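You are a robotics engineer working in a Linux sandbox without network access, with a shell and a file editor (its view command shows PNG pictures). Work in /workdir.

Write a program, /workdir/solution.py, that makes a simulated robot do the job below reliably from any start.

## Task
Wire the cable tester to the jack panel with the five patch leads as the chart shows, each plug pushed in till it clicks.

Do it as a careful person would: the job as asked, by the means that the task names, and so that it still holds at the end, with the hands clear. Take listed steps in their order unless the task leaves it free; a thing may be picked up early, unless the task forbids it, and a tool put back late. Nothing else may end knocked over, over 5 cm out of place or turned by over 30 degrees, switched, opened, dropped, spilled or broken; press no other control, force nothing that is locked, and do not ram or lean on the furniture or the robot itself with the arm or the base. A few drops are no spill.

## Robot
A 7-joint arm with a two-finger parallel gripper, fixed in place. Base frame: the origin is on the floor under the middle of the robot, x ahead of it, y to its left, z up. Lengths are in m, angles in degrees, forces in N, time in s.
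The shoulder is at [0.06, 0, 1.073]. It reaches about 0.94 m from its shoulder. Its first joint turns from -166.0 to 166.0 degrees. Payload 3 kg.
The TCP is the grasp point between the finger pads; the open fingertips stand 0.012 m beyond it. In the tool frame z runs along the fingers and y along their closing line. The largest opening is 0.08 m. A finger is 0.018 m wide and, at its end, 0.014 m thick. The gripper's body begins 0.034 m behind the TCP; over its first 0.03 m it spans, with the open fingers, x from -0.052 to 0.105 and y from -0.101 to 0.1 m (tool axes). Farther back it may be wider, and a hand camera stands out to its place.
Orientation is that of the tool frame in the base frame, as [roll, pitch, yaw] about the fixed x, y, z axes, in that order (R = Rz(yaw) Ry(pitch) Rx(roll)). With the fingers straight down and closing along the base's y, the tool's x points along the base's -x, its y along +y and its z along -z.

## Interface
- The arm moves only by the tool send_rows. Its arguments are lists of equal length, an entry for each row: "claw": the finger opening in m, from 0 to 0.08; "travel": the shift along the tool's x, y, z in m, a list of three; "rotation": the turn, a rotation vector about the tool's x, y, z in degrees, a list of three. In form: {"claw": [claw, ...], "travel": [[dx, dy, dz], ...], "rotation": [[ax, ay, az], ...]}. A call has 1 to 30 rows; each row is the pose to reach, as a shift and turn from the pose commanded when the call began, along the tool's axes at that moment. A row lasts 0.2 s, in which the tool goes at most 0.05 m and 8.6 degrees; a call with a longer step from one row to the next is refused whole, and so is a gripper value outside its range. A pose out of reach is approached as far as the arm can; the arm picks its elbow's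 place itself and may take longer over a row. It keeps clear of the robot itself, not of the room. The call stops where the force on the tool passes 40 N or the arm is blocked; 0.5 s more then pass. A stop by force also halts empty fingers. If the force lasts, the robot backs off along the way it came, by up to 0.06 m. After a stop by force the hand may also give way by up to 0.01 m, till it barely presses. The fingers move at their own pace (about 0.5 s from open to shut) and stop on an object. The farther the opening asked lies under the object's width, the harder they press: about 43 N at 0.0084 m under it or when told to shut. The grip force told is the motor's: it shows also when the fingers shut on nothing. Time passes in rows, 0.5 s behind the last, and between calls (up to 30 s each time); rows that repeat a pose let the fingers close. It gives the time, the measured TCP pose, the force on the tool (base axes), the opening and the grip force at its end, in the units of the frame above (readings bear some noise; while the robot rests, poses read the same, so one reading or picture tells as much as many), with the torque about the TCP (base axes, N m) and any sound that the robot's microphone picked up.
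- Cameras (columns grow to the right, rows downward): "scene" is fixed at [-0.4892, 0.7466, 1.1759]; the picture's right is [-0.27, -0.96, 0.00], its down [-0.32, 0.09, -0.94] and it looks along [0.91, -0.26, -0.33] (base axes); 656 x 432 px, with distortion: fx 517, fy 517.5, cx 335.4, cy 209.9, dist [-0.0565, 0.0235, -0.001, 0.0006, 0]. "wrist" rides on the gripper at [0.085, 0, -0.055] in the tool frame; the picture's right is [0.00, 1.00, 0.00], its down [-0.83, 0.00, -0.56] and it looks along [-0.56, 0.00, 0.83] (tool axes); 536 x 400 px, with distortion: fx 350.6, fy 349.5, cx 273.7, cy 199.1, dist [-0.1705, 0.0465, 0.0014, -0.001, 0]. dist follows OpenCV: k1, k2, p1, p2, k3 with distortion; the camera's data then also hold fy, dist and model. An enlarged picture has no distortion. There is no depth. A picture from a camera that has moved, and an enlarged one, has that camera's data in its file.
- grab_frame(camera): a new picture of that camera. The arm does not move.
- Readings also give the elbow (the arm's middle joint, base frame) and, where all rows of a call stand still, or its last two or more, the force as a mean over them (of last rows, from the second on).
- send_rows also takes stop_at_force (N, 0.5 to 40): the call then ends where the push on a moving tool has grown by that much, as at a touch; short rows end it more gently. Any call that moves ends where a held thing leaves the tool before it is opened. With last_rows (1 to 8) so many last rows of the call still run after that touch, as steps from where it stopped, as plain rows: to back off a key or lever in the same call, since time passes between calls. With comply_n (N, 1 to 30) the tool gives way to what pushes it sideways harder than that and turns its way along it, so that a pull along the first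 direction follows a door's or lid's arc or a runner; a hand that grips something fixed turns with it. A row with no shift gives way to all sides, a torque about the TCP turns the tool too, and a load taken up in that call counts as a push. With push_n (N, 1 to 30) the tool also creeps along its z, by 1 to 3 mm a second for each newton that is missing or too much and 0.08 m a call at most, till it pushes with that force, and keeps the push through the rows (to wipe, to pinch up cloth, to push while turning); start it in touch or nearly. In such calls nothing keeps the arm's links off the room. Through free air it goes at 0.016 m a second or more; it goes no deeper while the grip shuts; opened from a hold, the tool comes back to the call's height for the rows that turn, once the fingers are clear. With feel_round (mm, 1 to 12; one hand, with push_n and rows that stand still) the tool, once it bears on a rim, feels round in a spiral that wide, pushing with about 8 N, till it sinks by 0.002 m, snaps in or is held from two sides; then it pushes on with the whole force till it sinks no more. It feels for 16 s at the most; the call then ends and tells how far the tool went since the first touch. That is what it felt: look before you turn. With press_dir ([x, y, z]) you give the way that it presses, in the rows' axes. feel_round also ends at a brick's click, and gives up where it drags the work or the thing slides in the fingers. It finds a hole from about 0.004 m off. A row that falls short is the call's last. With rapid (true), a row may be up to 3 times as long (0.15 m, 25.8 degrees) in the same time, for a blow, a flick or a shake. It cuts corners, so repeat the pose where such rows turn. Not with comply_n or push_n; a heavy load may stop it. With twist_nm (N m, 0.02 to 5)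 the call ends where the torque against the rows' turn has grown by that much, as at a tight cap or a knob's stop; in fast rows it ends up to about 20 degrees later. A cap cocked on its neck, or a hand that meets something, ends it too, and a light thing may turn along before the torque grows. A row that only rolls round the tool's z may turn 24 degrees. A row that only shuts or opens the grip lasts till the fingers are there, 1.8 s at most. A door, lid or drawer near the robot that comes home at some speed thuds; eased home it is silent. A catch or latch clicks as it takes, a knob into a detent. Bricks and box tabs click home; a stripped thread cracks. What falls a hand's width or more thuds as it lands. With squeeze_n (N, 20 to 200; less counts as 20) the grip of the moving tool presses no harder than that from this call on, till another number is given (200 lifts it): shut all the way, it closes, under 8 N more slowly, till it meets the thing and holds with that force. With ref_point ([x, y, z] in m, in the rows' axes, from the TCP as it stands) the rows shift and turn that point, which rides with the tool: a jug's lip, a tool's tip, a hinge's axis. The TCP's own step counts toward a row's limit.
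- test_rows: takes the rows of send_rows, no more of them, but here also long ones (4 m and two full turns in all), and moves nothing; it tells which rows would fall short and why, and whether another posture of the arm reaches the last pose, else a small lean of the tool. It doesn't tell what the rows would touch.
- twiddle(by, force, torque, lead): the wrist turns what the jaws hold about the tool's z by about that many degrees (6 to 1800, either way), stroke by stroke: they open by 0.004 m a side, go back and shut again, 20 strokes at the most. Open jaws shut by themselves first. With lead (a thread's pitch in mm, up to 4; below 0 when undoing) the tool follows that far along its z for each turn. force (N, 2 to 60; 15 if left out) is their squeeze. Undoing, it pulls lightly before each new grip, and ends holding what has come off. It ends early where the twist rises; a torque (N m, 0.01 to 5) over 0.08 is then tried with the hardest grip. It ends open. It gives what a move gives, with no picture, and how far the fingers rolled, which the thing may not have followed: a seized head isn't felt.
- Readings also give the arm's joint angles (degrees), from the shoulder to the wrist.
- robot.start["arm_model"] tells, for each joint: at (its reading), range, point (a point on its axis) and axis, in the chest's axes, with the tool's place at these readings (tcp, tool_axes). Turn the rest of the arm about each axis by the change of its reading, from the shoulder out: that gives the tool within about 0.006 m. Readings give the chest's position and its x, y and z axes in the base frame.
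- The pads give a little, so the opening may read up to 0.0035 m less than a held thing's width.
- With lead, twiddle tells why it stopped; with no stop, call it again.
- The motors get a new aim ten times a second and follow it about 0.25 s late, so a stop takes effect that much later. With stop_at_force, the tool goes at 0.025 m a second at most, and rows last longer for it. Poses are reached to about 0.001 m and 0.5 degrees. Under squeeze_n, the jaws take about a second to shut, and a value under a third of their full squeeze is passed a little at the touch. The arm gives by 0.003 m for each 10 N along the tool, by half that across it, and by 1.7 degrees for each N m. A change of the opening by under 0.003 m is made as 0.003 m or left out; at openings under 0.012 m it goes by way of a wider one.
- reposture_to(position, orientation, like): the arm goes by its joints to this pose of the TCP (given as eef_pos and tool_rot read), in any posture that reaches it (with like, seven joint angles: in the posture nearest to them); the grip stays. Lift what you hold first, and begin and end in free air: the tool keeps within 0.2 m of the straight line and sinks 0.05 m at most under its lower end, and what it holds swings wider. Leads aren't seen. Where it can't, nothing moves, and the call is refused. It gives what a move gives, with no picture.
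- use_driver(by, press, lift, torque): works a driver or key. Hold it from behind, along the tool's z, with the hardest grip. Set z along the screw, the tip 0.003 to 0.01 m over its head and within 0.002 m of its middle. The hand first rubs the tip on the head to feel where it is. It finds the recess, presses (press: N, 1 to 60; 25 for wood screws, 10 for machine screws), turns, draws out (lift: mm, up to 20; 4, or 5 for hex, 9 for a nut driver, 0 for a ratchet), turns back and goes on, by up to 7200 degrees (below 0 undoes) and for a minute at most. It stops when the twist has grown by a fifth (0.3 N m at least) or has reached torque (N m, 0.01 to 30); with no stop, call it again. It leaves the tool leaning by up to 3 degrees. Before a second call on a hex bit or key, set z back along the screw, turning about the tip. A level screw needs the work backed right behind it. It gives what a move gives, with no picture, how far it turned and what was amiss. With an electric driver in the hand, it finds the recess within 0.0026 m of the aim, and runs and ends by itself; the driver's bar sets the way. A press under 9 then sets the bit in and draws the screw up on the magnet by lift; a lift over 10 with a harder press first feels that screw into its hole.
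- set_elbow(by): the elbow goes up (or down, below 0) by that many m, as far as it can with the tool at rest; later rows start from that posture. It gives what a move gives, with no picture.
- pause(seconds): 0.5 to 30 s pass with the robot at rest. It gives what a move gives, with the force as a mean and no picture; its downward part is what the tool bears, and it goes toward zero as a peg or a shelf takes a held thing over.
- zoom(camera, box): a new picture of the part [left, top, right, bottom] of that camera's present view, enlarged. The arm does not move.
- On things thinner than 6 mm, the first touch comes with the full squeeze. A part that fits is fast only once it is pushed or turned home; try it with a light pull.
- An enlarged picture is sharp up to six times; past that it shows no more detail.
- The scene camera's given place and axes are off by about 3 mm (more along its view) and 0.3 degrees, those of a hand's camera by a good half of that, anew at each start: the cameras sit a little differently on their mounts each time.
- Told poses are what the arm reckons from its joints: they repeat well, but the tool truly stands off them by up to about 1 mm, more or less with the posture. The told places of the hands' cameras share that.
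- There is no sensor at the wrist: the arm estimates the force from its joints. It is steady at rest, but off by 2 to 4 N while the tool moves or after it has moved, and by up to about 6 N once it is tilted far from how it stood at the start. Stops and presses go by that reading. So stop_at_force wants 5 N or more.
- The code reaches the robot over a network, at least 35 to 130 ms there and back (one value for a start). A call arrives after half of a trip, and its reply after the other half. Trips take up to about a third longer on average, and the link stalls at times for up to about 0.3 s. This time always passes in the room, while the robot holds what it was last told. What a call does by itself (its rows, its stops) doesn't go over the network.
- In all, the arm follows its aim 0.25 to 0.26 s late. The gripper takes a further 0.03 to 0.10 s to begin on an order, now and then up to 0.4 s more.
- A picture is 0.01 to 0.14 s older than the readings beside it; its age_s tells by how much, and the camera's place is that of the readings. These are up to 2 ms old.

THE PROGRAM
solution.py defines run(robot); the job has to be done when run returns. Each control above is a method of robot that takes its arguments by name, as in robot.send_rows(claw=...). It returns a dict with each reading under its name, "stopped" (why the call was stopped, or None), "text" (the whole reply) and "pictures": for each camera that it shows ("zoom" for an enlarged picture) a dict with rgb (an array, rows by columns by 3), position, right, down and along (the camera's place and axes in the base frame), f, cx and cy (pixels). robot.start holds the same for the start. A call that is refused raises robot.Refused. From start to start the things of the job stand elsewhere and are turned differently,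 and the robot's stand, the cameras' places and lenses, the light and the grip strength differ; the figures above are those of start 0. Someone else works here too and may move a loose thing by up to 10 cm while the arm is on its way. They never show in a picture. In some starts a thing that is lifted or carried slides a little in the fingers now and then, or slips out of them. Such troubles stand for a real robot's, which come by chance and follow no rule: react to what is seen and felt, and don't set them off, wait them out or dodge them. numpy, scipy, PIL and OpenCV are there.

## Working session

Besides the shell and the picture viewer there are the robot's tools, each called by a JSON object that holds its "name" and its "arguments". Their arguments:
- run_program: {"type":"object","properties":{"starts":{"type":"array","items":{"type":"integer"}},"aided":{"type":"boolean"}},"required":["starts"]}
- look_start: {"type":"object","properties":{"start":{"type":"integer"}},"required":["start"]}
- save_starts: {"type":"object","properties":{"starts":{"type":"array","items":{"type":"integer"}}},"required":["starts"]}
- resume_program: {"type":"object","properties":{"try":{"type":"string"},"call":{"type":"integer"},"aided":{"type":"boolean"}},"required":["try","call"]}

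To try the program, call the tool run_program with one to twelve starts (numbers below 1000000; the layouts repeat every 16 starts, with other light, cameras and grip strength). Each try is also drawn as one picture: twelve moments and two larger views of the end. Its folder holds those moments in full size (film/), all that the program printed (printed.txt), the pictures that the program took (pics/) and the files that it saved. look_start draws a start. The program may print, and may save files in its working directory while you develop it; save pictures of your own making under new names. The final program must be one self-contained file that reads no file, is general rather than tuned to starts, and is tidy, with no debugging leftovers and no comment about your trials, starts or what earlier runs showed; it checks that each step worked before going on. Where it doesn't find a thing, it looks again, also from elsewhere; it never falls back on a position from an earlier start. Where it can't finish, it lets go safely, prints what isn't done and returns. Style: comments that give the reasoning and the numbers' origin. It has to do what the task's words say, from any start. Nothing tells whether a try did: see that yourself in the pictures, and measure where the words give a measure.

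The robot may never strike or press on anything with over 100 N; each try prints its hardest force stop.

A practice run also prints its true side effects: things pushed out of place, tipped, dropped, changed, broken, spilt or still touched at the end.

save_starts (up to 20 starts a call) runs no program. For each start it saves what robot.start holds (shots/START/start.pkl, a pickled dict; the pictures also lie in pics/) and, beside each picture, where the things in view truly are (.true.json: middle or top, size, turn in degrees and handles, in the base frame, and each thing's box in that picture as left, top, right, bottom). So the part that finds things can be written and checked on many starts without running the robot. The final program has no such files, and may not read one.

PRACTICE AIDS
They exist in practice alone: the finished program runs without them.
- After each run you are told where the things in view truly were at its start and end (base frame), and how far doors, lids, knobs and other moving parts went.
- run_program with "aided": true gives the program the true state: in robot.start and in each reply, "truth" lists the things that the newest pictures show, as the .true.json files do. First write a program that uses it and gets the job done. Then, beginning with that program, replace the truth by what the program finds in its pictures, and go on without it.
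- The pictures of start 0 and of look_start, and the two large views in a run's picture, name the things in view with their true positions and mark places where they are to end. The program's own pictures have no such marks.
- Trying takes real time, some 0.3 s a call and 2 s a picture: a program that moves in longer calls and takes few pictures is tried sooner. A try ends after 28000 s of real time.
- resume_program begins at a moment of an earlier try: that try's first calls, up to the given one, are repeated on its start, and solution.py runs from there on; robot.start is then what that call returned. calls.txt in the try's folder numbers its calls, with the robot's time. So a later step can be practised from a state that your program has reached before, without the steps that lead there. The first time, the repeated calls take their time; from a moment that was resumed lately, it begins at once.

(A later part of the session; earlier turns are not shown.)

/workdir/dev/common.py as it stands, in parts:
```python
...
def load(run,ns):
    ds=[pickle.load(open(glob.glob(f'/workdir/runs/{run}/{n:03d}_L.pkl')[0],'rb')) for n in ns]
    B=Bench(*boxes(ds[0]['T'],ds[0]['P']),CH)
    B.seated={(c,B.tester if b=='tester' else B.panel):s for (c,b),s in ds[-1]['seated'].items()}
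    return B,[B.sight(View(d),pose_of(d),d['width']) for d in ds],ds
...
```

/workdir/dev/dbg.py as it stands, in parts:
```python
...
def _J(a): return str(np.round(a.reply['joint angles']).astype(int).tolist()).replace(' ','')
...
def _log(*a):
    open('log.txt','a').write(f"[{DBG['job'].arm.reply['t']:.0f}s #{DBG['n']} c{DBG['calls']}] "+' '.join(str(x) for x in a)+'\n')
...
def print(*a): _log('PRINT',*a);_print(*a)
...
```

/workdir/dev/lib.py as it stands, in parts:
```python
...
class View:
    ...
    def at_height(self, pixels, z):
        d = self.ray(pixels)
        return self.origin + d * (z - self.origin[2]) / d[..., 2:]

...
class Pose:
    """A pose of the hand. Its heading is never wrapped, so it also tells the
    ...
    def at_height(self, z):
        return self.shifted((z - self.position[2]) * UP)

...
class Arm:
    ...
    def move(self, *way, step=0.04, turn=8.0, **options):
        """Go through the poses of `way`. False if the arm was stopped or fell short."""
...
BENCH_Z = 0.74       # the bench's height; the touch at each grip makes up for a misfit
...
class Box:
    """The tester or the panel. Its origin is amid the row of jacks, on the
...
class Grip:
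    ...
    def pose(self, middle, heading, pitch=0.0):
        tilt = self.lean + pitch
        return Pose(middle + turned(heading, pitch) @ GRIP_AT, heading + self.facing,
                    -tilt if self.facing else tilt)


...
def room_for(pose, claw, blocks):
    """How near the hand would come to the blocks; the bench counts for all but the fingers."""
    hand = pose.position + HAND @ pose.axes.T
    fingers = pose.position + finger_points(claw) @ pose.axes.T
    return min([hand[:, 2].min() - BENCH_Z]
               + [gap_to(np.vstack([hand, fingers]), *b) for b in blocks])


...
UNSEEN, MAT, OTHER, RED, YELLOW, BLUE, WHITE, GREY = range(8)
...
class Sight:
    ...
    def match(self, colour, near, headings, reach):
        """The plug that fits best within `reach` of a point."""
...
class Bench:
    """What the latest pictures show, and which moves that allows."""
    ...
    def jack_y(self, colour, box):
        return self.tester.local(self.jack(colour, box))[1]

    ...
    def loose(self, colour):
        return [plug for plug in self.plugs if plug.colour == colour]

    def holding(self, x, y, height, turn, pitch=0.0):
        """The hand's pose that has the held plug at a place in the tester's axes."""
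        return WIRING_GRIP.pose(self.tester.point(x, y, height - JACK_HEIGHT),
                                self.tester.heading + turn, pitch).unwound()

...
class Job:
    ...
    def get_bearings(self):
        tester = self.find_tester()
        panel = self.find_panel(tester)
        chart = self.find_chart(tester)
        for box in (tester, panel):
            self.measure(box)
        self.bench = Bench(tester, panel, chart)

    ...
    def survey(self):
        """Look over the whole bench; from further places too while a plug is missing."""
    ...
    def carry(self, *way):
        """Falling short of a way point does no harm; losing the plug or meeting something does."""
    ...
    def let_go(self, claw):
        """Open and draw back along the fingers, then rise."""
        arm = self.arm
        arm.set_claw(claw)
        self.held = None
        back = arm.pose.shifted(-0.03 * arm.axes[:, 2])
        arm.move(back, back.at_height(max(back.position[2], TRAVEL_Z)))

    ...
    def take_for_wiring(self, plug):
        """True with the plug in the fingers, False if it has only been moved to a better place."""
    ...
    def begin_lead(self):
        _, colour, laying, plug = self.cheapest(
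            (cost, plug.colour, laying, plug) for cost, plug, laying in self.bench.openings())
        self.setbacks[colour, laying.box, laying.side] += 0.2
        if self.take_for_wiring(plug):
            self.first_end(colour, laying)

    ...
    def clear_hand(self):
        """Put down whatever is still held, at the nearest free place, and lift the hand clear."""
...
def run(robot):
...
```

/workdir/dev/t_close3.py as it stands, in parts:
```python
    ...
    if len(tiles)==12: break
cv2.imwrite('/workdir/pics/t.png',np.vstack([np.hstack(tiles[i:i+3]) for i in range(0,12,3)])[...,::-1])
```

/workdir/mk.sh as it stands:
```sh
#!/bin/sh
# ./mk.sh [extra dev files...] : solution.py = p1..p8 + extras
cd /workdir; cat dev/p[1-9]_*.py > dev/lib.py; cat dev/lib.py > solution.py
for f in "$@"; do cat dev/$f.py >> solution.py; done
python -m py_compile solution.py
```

```bash
cd /workdir
f(){ sed -n "$2" runs/022_start$1/log.txt | sed 's/size \[[^]]*\] //; s/moved \[[^]]*\] //' | cut -c1-$3; }; f 0 1,12p 200; echo; f 15 '/wP wT.*gT/,$p' 170 | grep -A3 "close blue" | head -9; echo; grep -B7 -A4 "50 N" runs/022_start9/log.txt | head -14| sed 's/size \[[^]]*\] //' | cut -c1-250; grep "40 N" runs/022_start{9,10}/log.txt | cut -c1-260
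```

```text
[23s #9 c21] survey 3 seated  | r[-1,260]h148 r[28,307]h148 y[-127,84]h169 y[-136,27]h173 b[-133,-306]h-144 b[-98,-350]h-142 w[-79,-88]h-71 w[-132,-105]h-71 g[-122,-456]h-150 g[-94,-504]h-150
[37s #10 c24]  close yellow sc 0.89 err [ 1.1  0.  -0.5] 0 tilt 90 [0.74, 0.753]
[37s #10 c24]  take yellow 180 -25 skew 15  twist -18
[44s #10 c30] STOPPED send_rows ['stop_at_force'] stopped in row 9: the force on the tool changed by as much as was asked; the commanded pose now lies on the row's line, as far alo [-0.6, 0.0, -2.4] [
[48s #10 c31]   w 0.0138 F 42.5 dz 2.4 [41,34,22,130,-115,16,118]
[49s #10 c32]  set down [-130, 144, -26]
[67s #13 c44] survey 3 seated  | r[29,307]h148 r[-1,259]h146 y[-126,81]h-161 y[-139,144]h172 b[-100,-350]h-143 b[-134,-305]h-144 w[-79,-89]h-71 w[-131,-106]h-73 g[-122,-456]h-150 g[-95,-504]h-150
[90s #14 c49]  close yellow sc 0.79 err [ 1.1  1.6 -2.5] 4 tilt 90 [0.74, 0.759]
[90s #14 c49]  take yellow 0 25 skew 0  twist 142
[100s #14 c57] PRINT Trying again, as the fingers missed the yellow plug.
[115s #17 c66] survey 3 seated  | r[0,260]h146 r[28,307]h148 y[-126,81]h-161 y[-140,143]h174 b[-133,-305]h-144 b[-99,-350]h-141 w[-79,-88]h-71 w[-131,-106]h-73 g[-122,-456]h-150 g[-94,-504]h-150
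[139s #18 c71]  close yellow sc 0.79 err [ 1.3  1.  -2.5] 2 tilt 90 [0.74, 0.759]

[654s #60 c304]  close blue sc 0.93 err [-0.5 -0.1  0.5] 0 tilt 90 [0.74, 0.753]
[654s #60 c304]  take blue 180 -25 skew 0  twist 60
[664s #60 c311]   w 0.0136 F 38.9 dz 0.5 [-24,40,28,125,31,12,-99]
[665s #60 c312]  set down [-134, -375, -28]
--
[704s #64 c329]  close blue sc 0.95 err [0.6 0.2 0.5] 1 tilt 90 [0.74, 0.753]
[704s #64 c329]  take blue 0 25 skew 15  twist -93
[710s #64 c335] STOPPED send_rows ['stop_at_force'] stopped in row 5: the force on the tool changed by as much as was asked; the commanded pose now lies on the row's line
[712s #64 c335] PRINT Trying again, as the fingers did not get down beside the blue plug.

[620s #54 c281]   in hand [ 1.2  0.2 -0.5] tilt 90 yaw 0 w 0.0135
[626s #54 c282]   push 30 4 True [22.6 -1.2  1.8] [71,33,-41,138,111,8,-72] 
[646s #57 c292] survey 3 seated wP wT gT gP rP rT yP yT  | b[-71,-310]h-176 b[-68,-366]h-174
[661s #58 c295]  close blue sc 0.94 moved [0. 0.] err [ 0.5 -0.4  0.5] -1 tilt 90 [0.74, 0.753]
[661s #58 c295]  take blue 180 -25 skew 0  twist 35
[673s #58 c304]   w 0.0137 F 39.2 dz 2.1 [-37,29,8,132,106,9,-137]
[674s #58 c305]  set down [-124, -430, -27]
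[674s #58 c306] STOPPED send_rows [] stopped in row 4: the force on the tool passed its limit at 50 N (the readings are from after the stop); the commanded pose is now [1.8, 7.5, -0.3] [0.4598, -0.2918, 0.7829]
[677s #58 c306] PRINT Trying again, as the arm was stopped: stopped in row 4: the force on the tool passed its limit at 50 N (the readings are from after the stop); the commanded pose is now the measured one.
[677s #58 c307] STOPPED send_rows [] stopped in row 5: the force on the tool passed its limit at 50 N (the readings are from after the stop); the commanded pose is now [-1.7, -0.8, 0.1] [0.461, -0.2831, 0.8325]
[691s #61 c316] survey 3 seated wP wT gT gP rP rT yP yT  | b[-69,-364]h-174 b[-83,-326]h-165
[710s #62 c320]  close blue sc 0.9 moved [0.1 0.7] err [ 1.  -0.4  0.5] 1 tilt 90 [0.74, 0.753]
[710s #62 c320]  take blue 180 -25 skew 0  twist 44
[722s #62 c329]   w 0.0135 F 38.8 dz -0.1 [-76,38,38,135,47,-4,-100]
runs/022_start10/log.txt:[396s #38 c192] STOPPED send_rows ['push_n', 'feel_round', 'press_dir'] stopped in row 3: the force on the tool passed its limit at 40 N (the readings are from after the stop); the commanded pose is now [-0.6, -0.7, -0.4] [0.5114, -0.3
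```

```bash
cd /workdir && cat > dev/show.py <<'EOF'
# show.py cols run:n[:c] ...   (c = centre crop x2)
import sys,pickle,glob,cv2,numpy as np
cols=int(sys.argv[1]);ims=[]
for a in sys.argv[2:]:
    run,n,*c=a.split(':');run=run.replace('/','_start')
    im=pickle.load(open(glob.glob(f'/workdir/runs/{run}/{int(n):03d}_L.pkl')[0],'rb'))['rgb'].copy()
    if c: im=cv2.resize(im[100:300,140:408],(536,400),interpolation=cv2.INTER_CUBIC)
    cv2.putText(im,a,(5,20),0,.7,(255,0,255),2);ims.append(im)
while len(ims)%cols: ims.append(ims[0]*0)
cv2.imwrite('/workdir/pics/t.png',np.vstack([np.hstack(ims[i:i+cols]) for i in range(0,len(ims),cols)])[...,::-1])
EOF
grep -n "close yellow\|take yellow" runs/022_start13/log.txt | head -4 | cut -c1-150; python dev/show.py 3 022/9:58 022/9:62 022/0:14:c 022/15:64 022/15:62 022/13:50
```

```text
61:[625s #55 c270]  close yellow sc 0.79 moved [-0.6 -0.9] err [ 0.4 -0.5  0.5] 0 size [0.014, 0.013, 0.051] tilt 90 [0.74, 0.753]
62:[625s #55 c270]  take yellow 0 0 skew 70  twist -100
93:[1056s #95 c415]  close yellow sc 0.79 moved [-0.7 -0.2] err [ 0.1 -0.5  0.5] 0 size [0.014, 0.013, 0.051] tilt 90 [0.74, 0.753]
94:[1056s #95 c415]  take yellow 0 0 skew 70  twist -100
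```

View /workdir/pics/t.png

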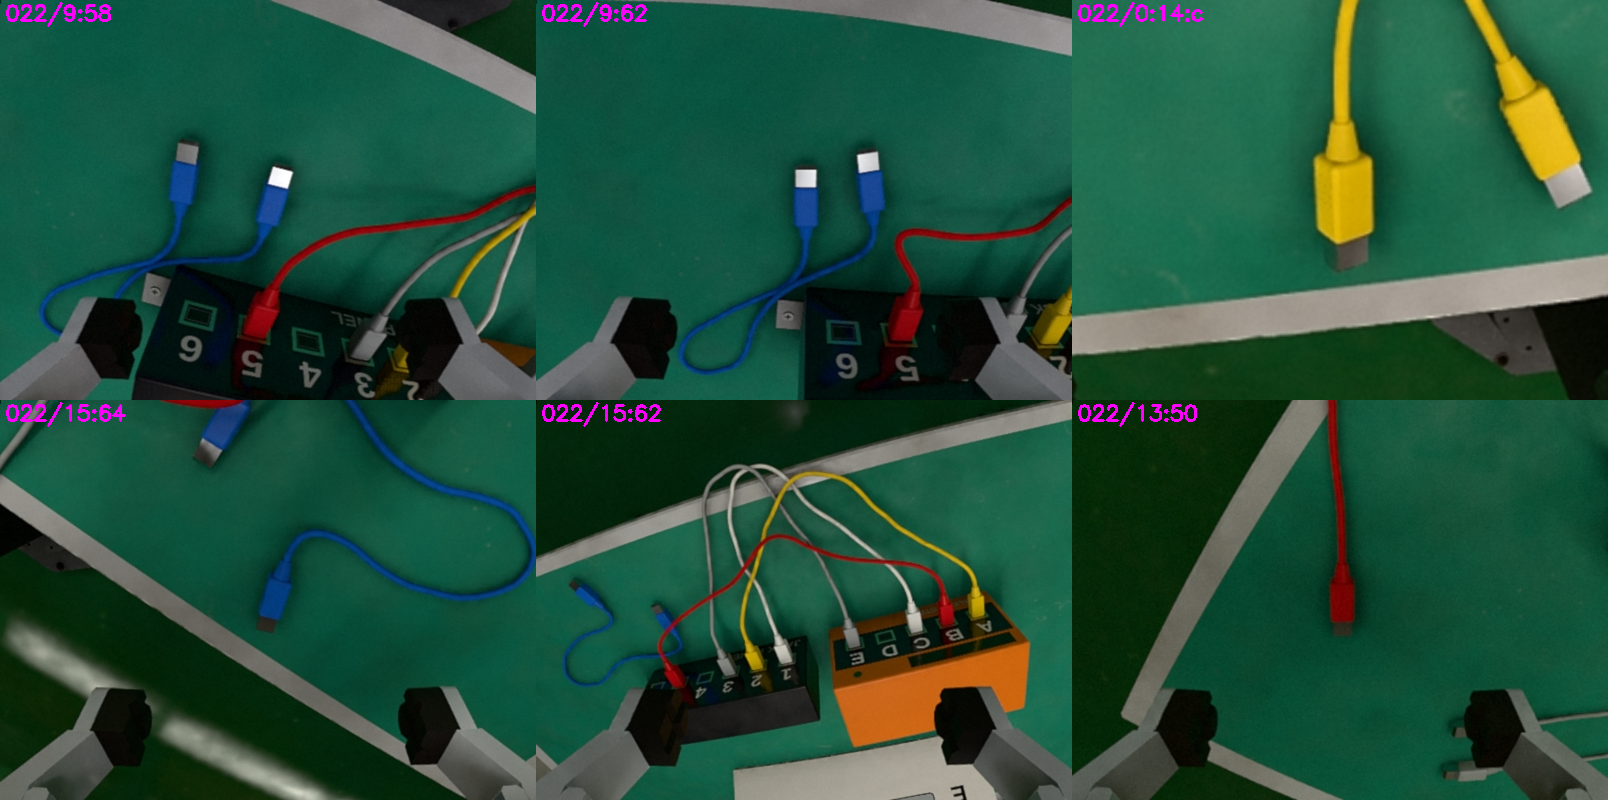

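```bash
cd /workdir
cat > dev/brief.py <<'EOF'
# brief.py run/start colour : compact history of one lead
import sys,re
run=sys.argv[1].replace('/','_start');c=sys.argv[2];on=False;out=[];cur=''
for l in open(f'/workdir/runs/{run}/log.txt'):
    n=re.match(r'\[\d+s #(\d+) c(\d+)\]',l);l=l.split('] ',1)[1].strip()
    if l.startswith('survey'):
        if on: out.append(cur)
        on=False;cur=f"c{n[2]} "+''.join(re.findall(r' %s[TP]'%c[0],l.split('|')[0]))+''.join(re.findall(r' %s\[\S+'%c[0],l.split('|')[1]))+' >';continue
    if c in l: on=True
    m=re.match(r'close \w+ sc (\S+).*tilt (\d+) \[(\S+), (\S+)\]',l)
    if m: cur+=f" #{n[1]} t{m[2]} top{float(m[4])*1000-740:.0f}"
    elif l.startswith('take'): cur+=' '+','.join(l.replace('skew','').replace('twist ','tw').split()[2:])
    elif l.startswith('w '): cur+=f" w{float(l.split()[1])*1000:.1f}"
    elif l.startswith('lay'): cur+=' L'+l[4].upper()+l.split(' ',2)[2].replace('.0 ','/')
    elif l.startswith('push'): cur+=' p'+l.split()[3][0]+l.split('[')[1].split()[0]
    elif l.startswith('in hand'): cur+=' ih'+re.sub(r'\s+',',',l[8:].split(' w ')[0].replace('tilt ','t').replace('yaw ','y'))
    elif l.startswith('PRINT'): cur+=' !'+l.replace(c,'').replace('the ','').replace(' plug','')[23:50]
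    elif l.startswith('set down'): cur+=' sd'
    elif l.startswith(('UNPLUG','short','HEARD')): cur+=' '+l[:6]
print('\n'.join(out))
EOF
python dev/brief.py 022/12 yellow | grep -v "missed" | cut -c1-190; echo; python dev/brief.py 022/11 yellow | cut -c1-190;  python dev/brief.py 022/11 blue | cut -c1-190
```

```text
c22  y[-68,37]h178 y[-65,94]h176 > #10 t95 top16 180,-25,0,tw-12 w13.6 sd short  short 
c219  y[-68,49]h-165 y[-135,146]h165 > #44 t90 top19 0,25,0,tw147 w12.1 LP1/0.28 ! is on its side in fingers. sd
c259  y[-80,-201]h-34 > #52 t87 top15 0,25,0,tw-4 w13.6 LP-1 0.25 ih[,1.1,-0.4,1.1],t87,y-180 pT22.9
c366  yP y[-153,-320]h-23 > UNPLUG HEARD  LT-1 0.28 ih[,0.4,0.3,-0.1],t90,y-180 pT22.5 short 
c453  yT y[-139,-147]h-41 > #89 t69 top32 0,25,0,tw-16 short  !fingers did not get down be short 
c473  yT y[-140,-147]h-41 > UNPLUG HEARD  LT1 0.28 ih[-0.6,0.3,1.8],t90,y-180 pT23.6
c500  yT y[-153,341]h111 > #97 t90 top17 0,25,0,tw68 w12.4 ! is on its side in fingers. sd
c525  yT y[-157,-183]h-124 > UNPLUG HEARD  LP1 0.28 ih[-0.1,-0.2,1.6],t90,y-180 pT24.8
c550  yP y[-137,-59]h21 > #105 t83 top19 0,25,60,cord,tw92 !fingers did not get down be
c571  yP y[-137,-57]h23 > #109 t83 top19 180,-25,-30,tw182 w12.1 sd
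c595  yP y[-139,-1]h30 > #113 t83 top19 0,25,0,tw33 w12.1 ! is on its side in fingers. sd short 
c619  yP y[-85,78]h23 > #117 t85 top19 0,25,0,tw14 w12.4 ! is on its side in fingers. sd short 
c644  yP y[-81,42]h6 > UNPLUG HEARD  LT1 0.28 ih[0.9,0.3,2.1],t90,y-180 pT21.6
c671  yT y[-121,267]h13 > UNPLUG HEARD  LP-1 0.25 ih[-0.9,-0.2,1.2],t90,y-180 pT24.4
c698  yP y[-185,-380]h-88 > #129 t53 top38 0,25,0,tw-36 w14.6 ih[-2.6,-0.3,10.1],t58,y-180 pF20.9 ih[-2.8,0.,10.,],t58,y-180 pF21.4 short  short  !arm fell short of tester. sd short  short  
c736  yP y[-75,72]h-6 > #135 t100 top21 0,25,0,tw-12 w12.1 ! is on its side in fingers. sd short  short  short  short 
c762  yP y[-87,17]h-13 > #139 t100 top21 0,25,0,tw-17 w12.1 ! is on its side in fingers. sd
c786  yP y[-80,77]h-4 > #143 t100 top21 0,25,0,tw-11 short  !fingers did not get down be short 
c806  yP y[-80,77]h-4 > UNPLUG HEARD  LT-1 0.28 ih[,0.8,-0.5,1.2],t90,y179 pT22.3 short 
c832  yT y[-143,-153]h-23 > UNPLUG HEARD  LP-1 0.25 ih[-0.8,0.5,1.7],t89,y-180 pT24.1
c858  yP y[-157,-374]h-26 > #155 t90 top19 0,25,0,tw24 w12.4 ! is on its side in fingers. sd short  short 
c884  yP y[-68,76]h38 > #159 t90 top15 0,25,-15,tw16 w13.9 ih[-1.2,-0.2,0.9],t88,y179 pT25. short 

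c222  y[-121,99]h-101 y[-147,116]h-124 > #46 t90 top13 0,25,45,tw-74 w13.7 sd
c254  y[-73,94]h-26 > #54 t87 top19 0,25,0,tw-40 w12.2 LP1 0.28 ! is on its side in fingers. sd
c282  y[-103,38]h17 y[-121,3]h-2 > #58 t86 top17 0,25,0,tw5 w12.2 LP-1/0.28 ! is on its side in fingers. sd
c310  y[-134,-456]h-30 y[-75,-424]h-13 > #62 t90 top13 0,25,0,tw16 w13.9 LT1/0.28 ih[-1.8,0.6,-0.2],t90,y-180 pT24.4
c340  yT y[-65,329]h90 > #67 t90 top16 0,25,0,tw56 w13.7 ih[-2.8,0.4,0.3],t91,y-180 pT24.7
c366  b[-109,-309]h-169 b[-95,-364]h-165 > #72 t90 top13 180,-25,0,tw43 w13.7 sd
c388  b[-125,-429]h-148 b[-66,-386]h178 > #76 t90 top13 0,25,0,tw-107 w13.7 LT-1/0.28 ih[-1.4,0.6,-0.6],t86,y-1 pT24.8
c421  bT b[-171,-196]h-71 > #81 t83 top19 0,25,0,tw-50 w12.2 ! is on its side in fingers. sd
c445  bT b[-178,-239]h-69 > #85 t89 top17 0,25,0,tw-43 w12.2 ! is on its side in fingers. sd HEARD 
c472  bT b[-38,-209]h-47 > #89 t87 top15 ! cannot be gripped where it
c485  bT b[-39,-209]h-47 > UNPLUG HEARD  LT1 0.28 ih[0.5,0.4,0.5],t92,y0 pT22.8
c510  bT b[-83,225]h84 > #97 t94 top16 0,25,0,tw58 w13.7 ih[-2.7,0.8,1.1],t94,y0 pT25.9
```

```bash
cd /workdir
grep -n "survey" runs/022_start7/log.txt | head -3 | cut -c1-120; cat > dev/res.py <<'EOF'

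# ---- resume helper: rebuild the bench from a saved picture
def resume_job(robot,run,n):
    import glob
    d=pickle.load(open(glob.glob(f'/workdir/runs/{run}/{n:03d}_L.pkl')[0],'rb'))
    j=Job(robot);T=Box('tester',5,.101,.1,.062);T.origin,T.heading=d['T'];P=Box('panel',6,.113,.05,.049);P.origin,P.heading=d['P']
    j.bench=Bench(T,P,{WHITE:(2,0),YELLOW:(0,1),RED:(1,4),BLUE:(3,5),GREY:(4,2)})
    j.bench.seated={(c,T if b=='tester' else P):s for (c,b),s in d['seated'].items()}
    return j
EOF
cat > dev/e20.py <<'EOF'

def run(robot):
    j=Job(robot);j.get_bearings();arm,B=j.arm,j.bench
    while not B.seated:
        j.survey();j.begin_lead()
    (c,box),side=next(iter(B.seated.items()))
    for over,rel,h in ((90,20,.02),(90,45,.05),(-90,-20,.02),(-90,-45,.05),(60,60,.07),(90,35,.037),(-90,-35,.037),(-45,-45,.05),(0,0,.018)):
        try:
            j.survey();p=B.loose(c)[0]
            if not j.take_for_wiring(p): continue
            y=B.jack_y(c,box)+side*0.24
            hi=B.holding(-0.1,y,0.14,20*side)
            j.carry(arm.pose.at_height(BENCH_Z+.12),hi)
            j.carry(Pose(hi.position,hi.heading,hi.tilt,over));_log(' rolled',over,round(arm.pose.roll),_J(arm),arm.width)
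            low=Pose(hi.position,hi.heading,hi.tilt,rel)
            j.carry(low);arm.move(low.at_height(BENCH_Z+h+.012));arm.move(low.at_height(BENCH_Z+h+.004),step=.003,stop_at_force=7)
            _log(' release',rel,round(arm.pose.roll),round((arm.pose.position[2]-BENCH_Z)*1000),round(room_for(arm.pose,.03,B.blocks)*1000))
            j.let_go(.03);arm.move(Pose(arm.pose.position,arm.pose.heading,0,0))
        except Trouble as t:
            print(t);j.clear_hand()
EOF
./mk.sh dbg e20
```

```text
1:[28s #9 c23] survey 3 seated  | r[-131,291]h-163 r[-115,238]h-163 y[-39,180]h161 y[-23,232]h161 b[-86,-405]h169 b[-112
9:[96s #14 c53] survey 3 seated gP  | r[-116,237]h-163 r[-132,291]h-163 y[-39,180]h161 y[-24,232]h161 b[-96,-403]h174 b[
15:[148s #19 c79] survey 3 seated gP gT  | r[-131,291]h-163 r[-116,238]h-163 y[-38,180]h161 y[-23,232]h161 b[-96,-403]h1
```

{"name": "run_program", "arguments": {"starts": [3], "aided": true}}

```text
start 3: the program ran to its end; ended at 599 s after 282 calls; force stops 0; side effects: none; picture: runs/023_start3/film.png
truly, at the start (base frame, m): red patch lead middle [0.245, 0.556, 0.743]; red patch plug middle [0.186, 0.438, 0.746], turned 144.0 degrees; red patch plug middle [0.141, 0.47, 0.746], turned 139.0 degrees; yellow patch lead middle [0.343, 0.578, 0.744]; yellow patch plug middle [0.344, 0.442, 0.746], turned 172.0 degrees; yellow patch plug middle [0.294, 0.459, 0.746], turned 171.0 degrees; white patch lead middle [0.416, 0.141, 0.743]; white patch plug middle [0.547, 0.111, 0.746], turned -115.0 degrees; white patch plug middle [0.523, 0.061, 0.746], turned -115.0 degrees; blue patch lead middle [0.774, 0.028, 0.743]; blue patch plug middle [0.67, -0.052, 0.746], turned 119.0 degrees; blue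 patch plug middle [0.643, -0.003, 0.746], turned 119.0 degrees; grey patch lead middle [0.824, -0.06, 0.743]; grey patch plug middle [0.722, -0.147, 0.746], turned 118.0 degrees; grey patch plug middle [0.696, -0.097, 0.746], turned 118.0 degrees; wiring chart middle [0.733, 0.387, 0.873], turned -59.0 degrees
truly, at the end (base frame, m): red patch lead middle [0.245, 0.556, 0.743]; red patch plug middle [0.186, 0.438, 0.746], turned 144.0 degrees; red patch plug middle [0.141, 0.47, 0.746], turned 139.0 degrees; yellow patch lead middle [0.343, 0.578, 0.744]; yellow patch plug middle [0.344, 0.442, 0.746], turned 172.0 degrees; yellow patch plug middle [0.294, 0.459, 0.746], turned 171.0 degrees; white patch lead middle [0.436, 0.206, 0.753]; white patch plug middle [0.333, 0.222, 0.747], turned 36.0 degrees; white patch plug middle [0.551, 0.18, 0.785], turned -45.0 degrees; blue patch lead middle [0.774, 0.028, 0.743]; blue patch plug middle [0.67, -0.052, 0.746], turned 119.0 degrees; blue patch plug middle [0.643, -0.003, 0.746], turned 119.0 degrees; grey patch lead middle [0.824, -0.06, 0.743]; grey patch plug middle [0.722, -0.147, 0.746], turned 118.0 degrees; grey patch plug middle [0.696, -0.097, 0.746], turned 118.0 degrees; wiring chart middle [0.733, 0.387, 0.873], turned -59.0 degrees
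the fingers did not get down beside the white plug
```

```bash
cd /workdir && wc -l dev/p*.py && ls runs | tail -20
```

```text
  197 dev/p1_geom.py
  214 dev/p2_arm.py
  104 dev/p3_boxes.py
   73 dev/p4_plan.py
  221 dev/p5_see.py
  105 dev/p6_chart.py
  239 dev/p7_choose.py
  355 dev/p8_job.py
 1508 total
021_start1
021_start2
021_start4
021_start5
021_start6
021_start7
021_start8
022_start0
022_start1
022_start10
022_start11
022_start12
022_start13
022_start14
022_start15
022_start5
022_start6
022_start7
022_start9
023_start3
```

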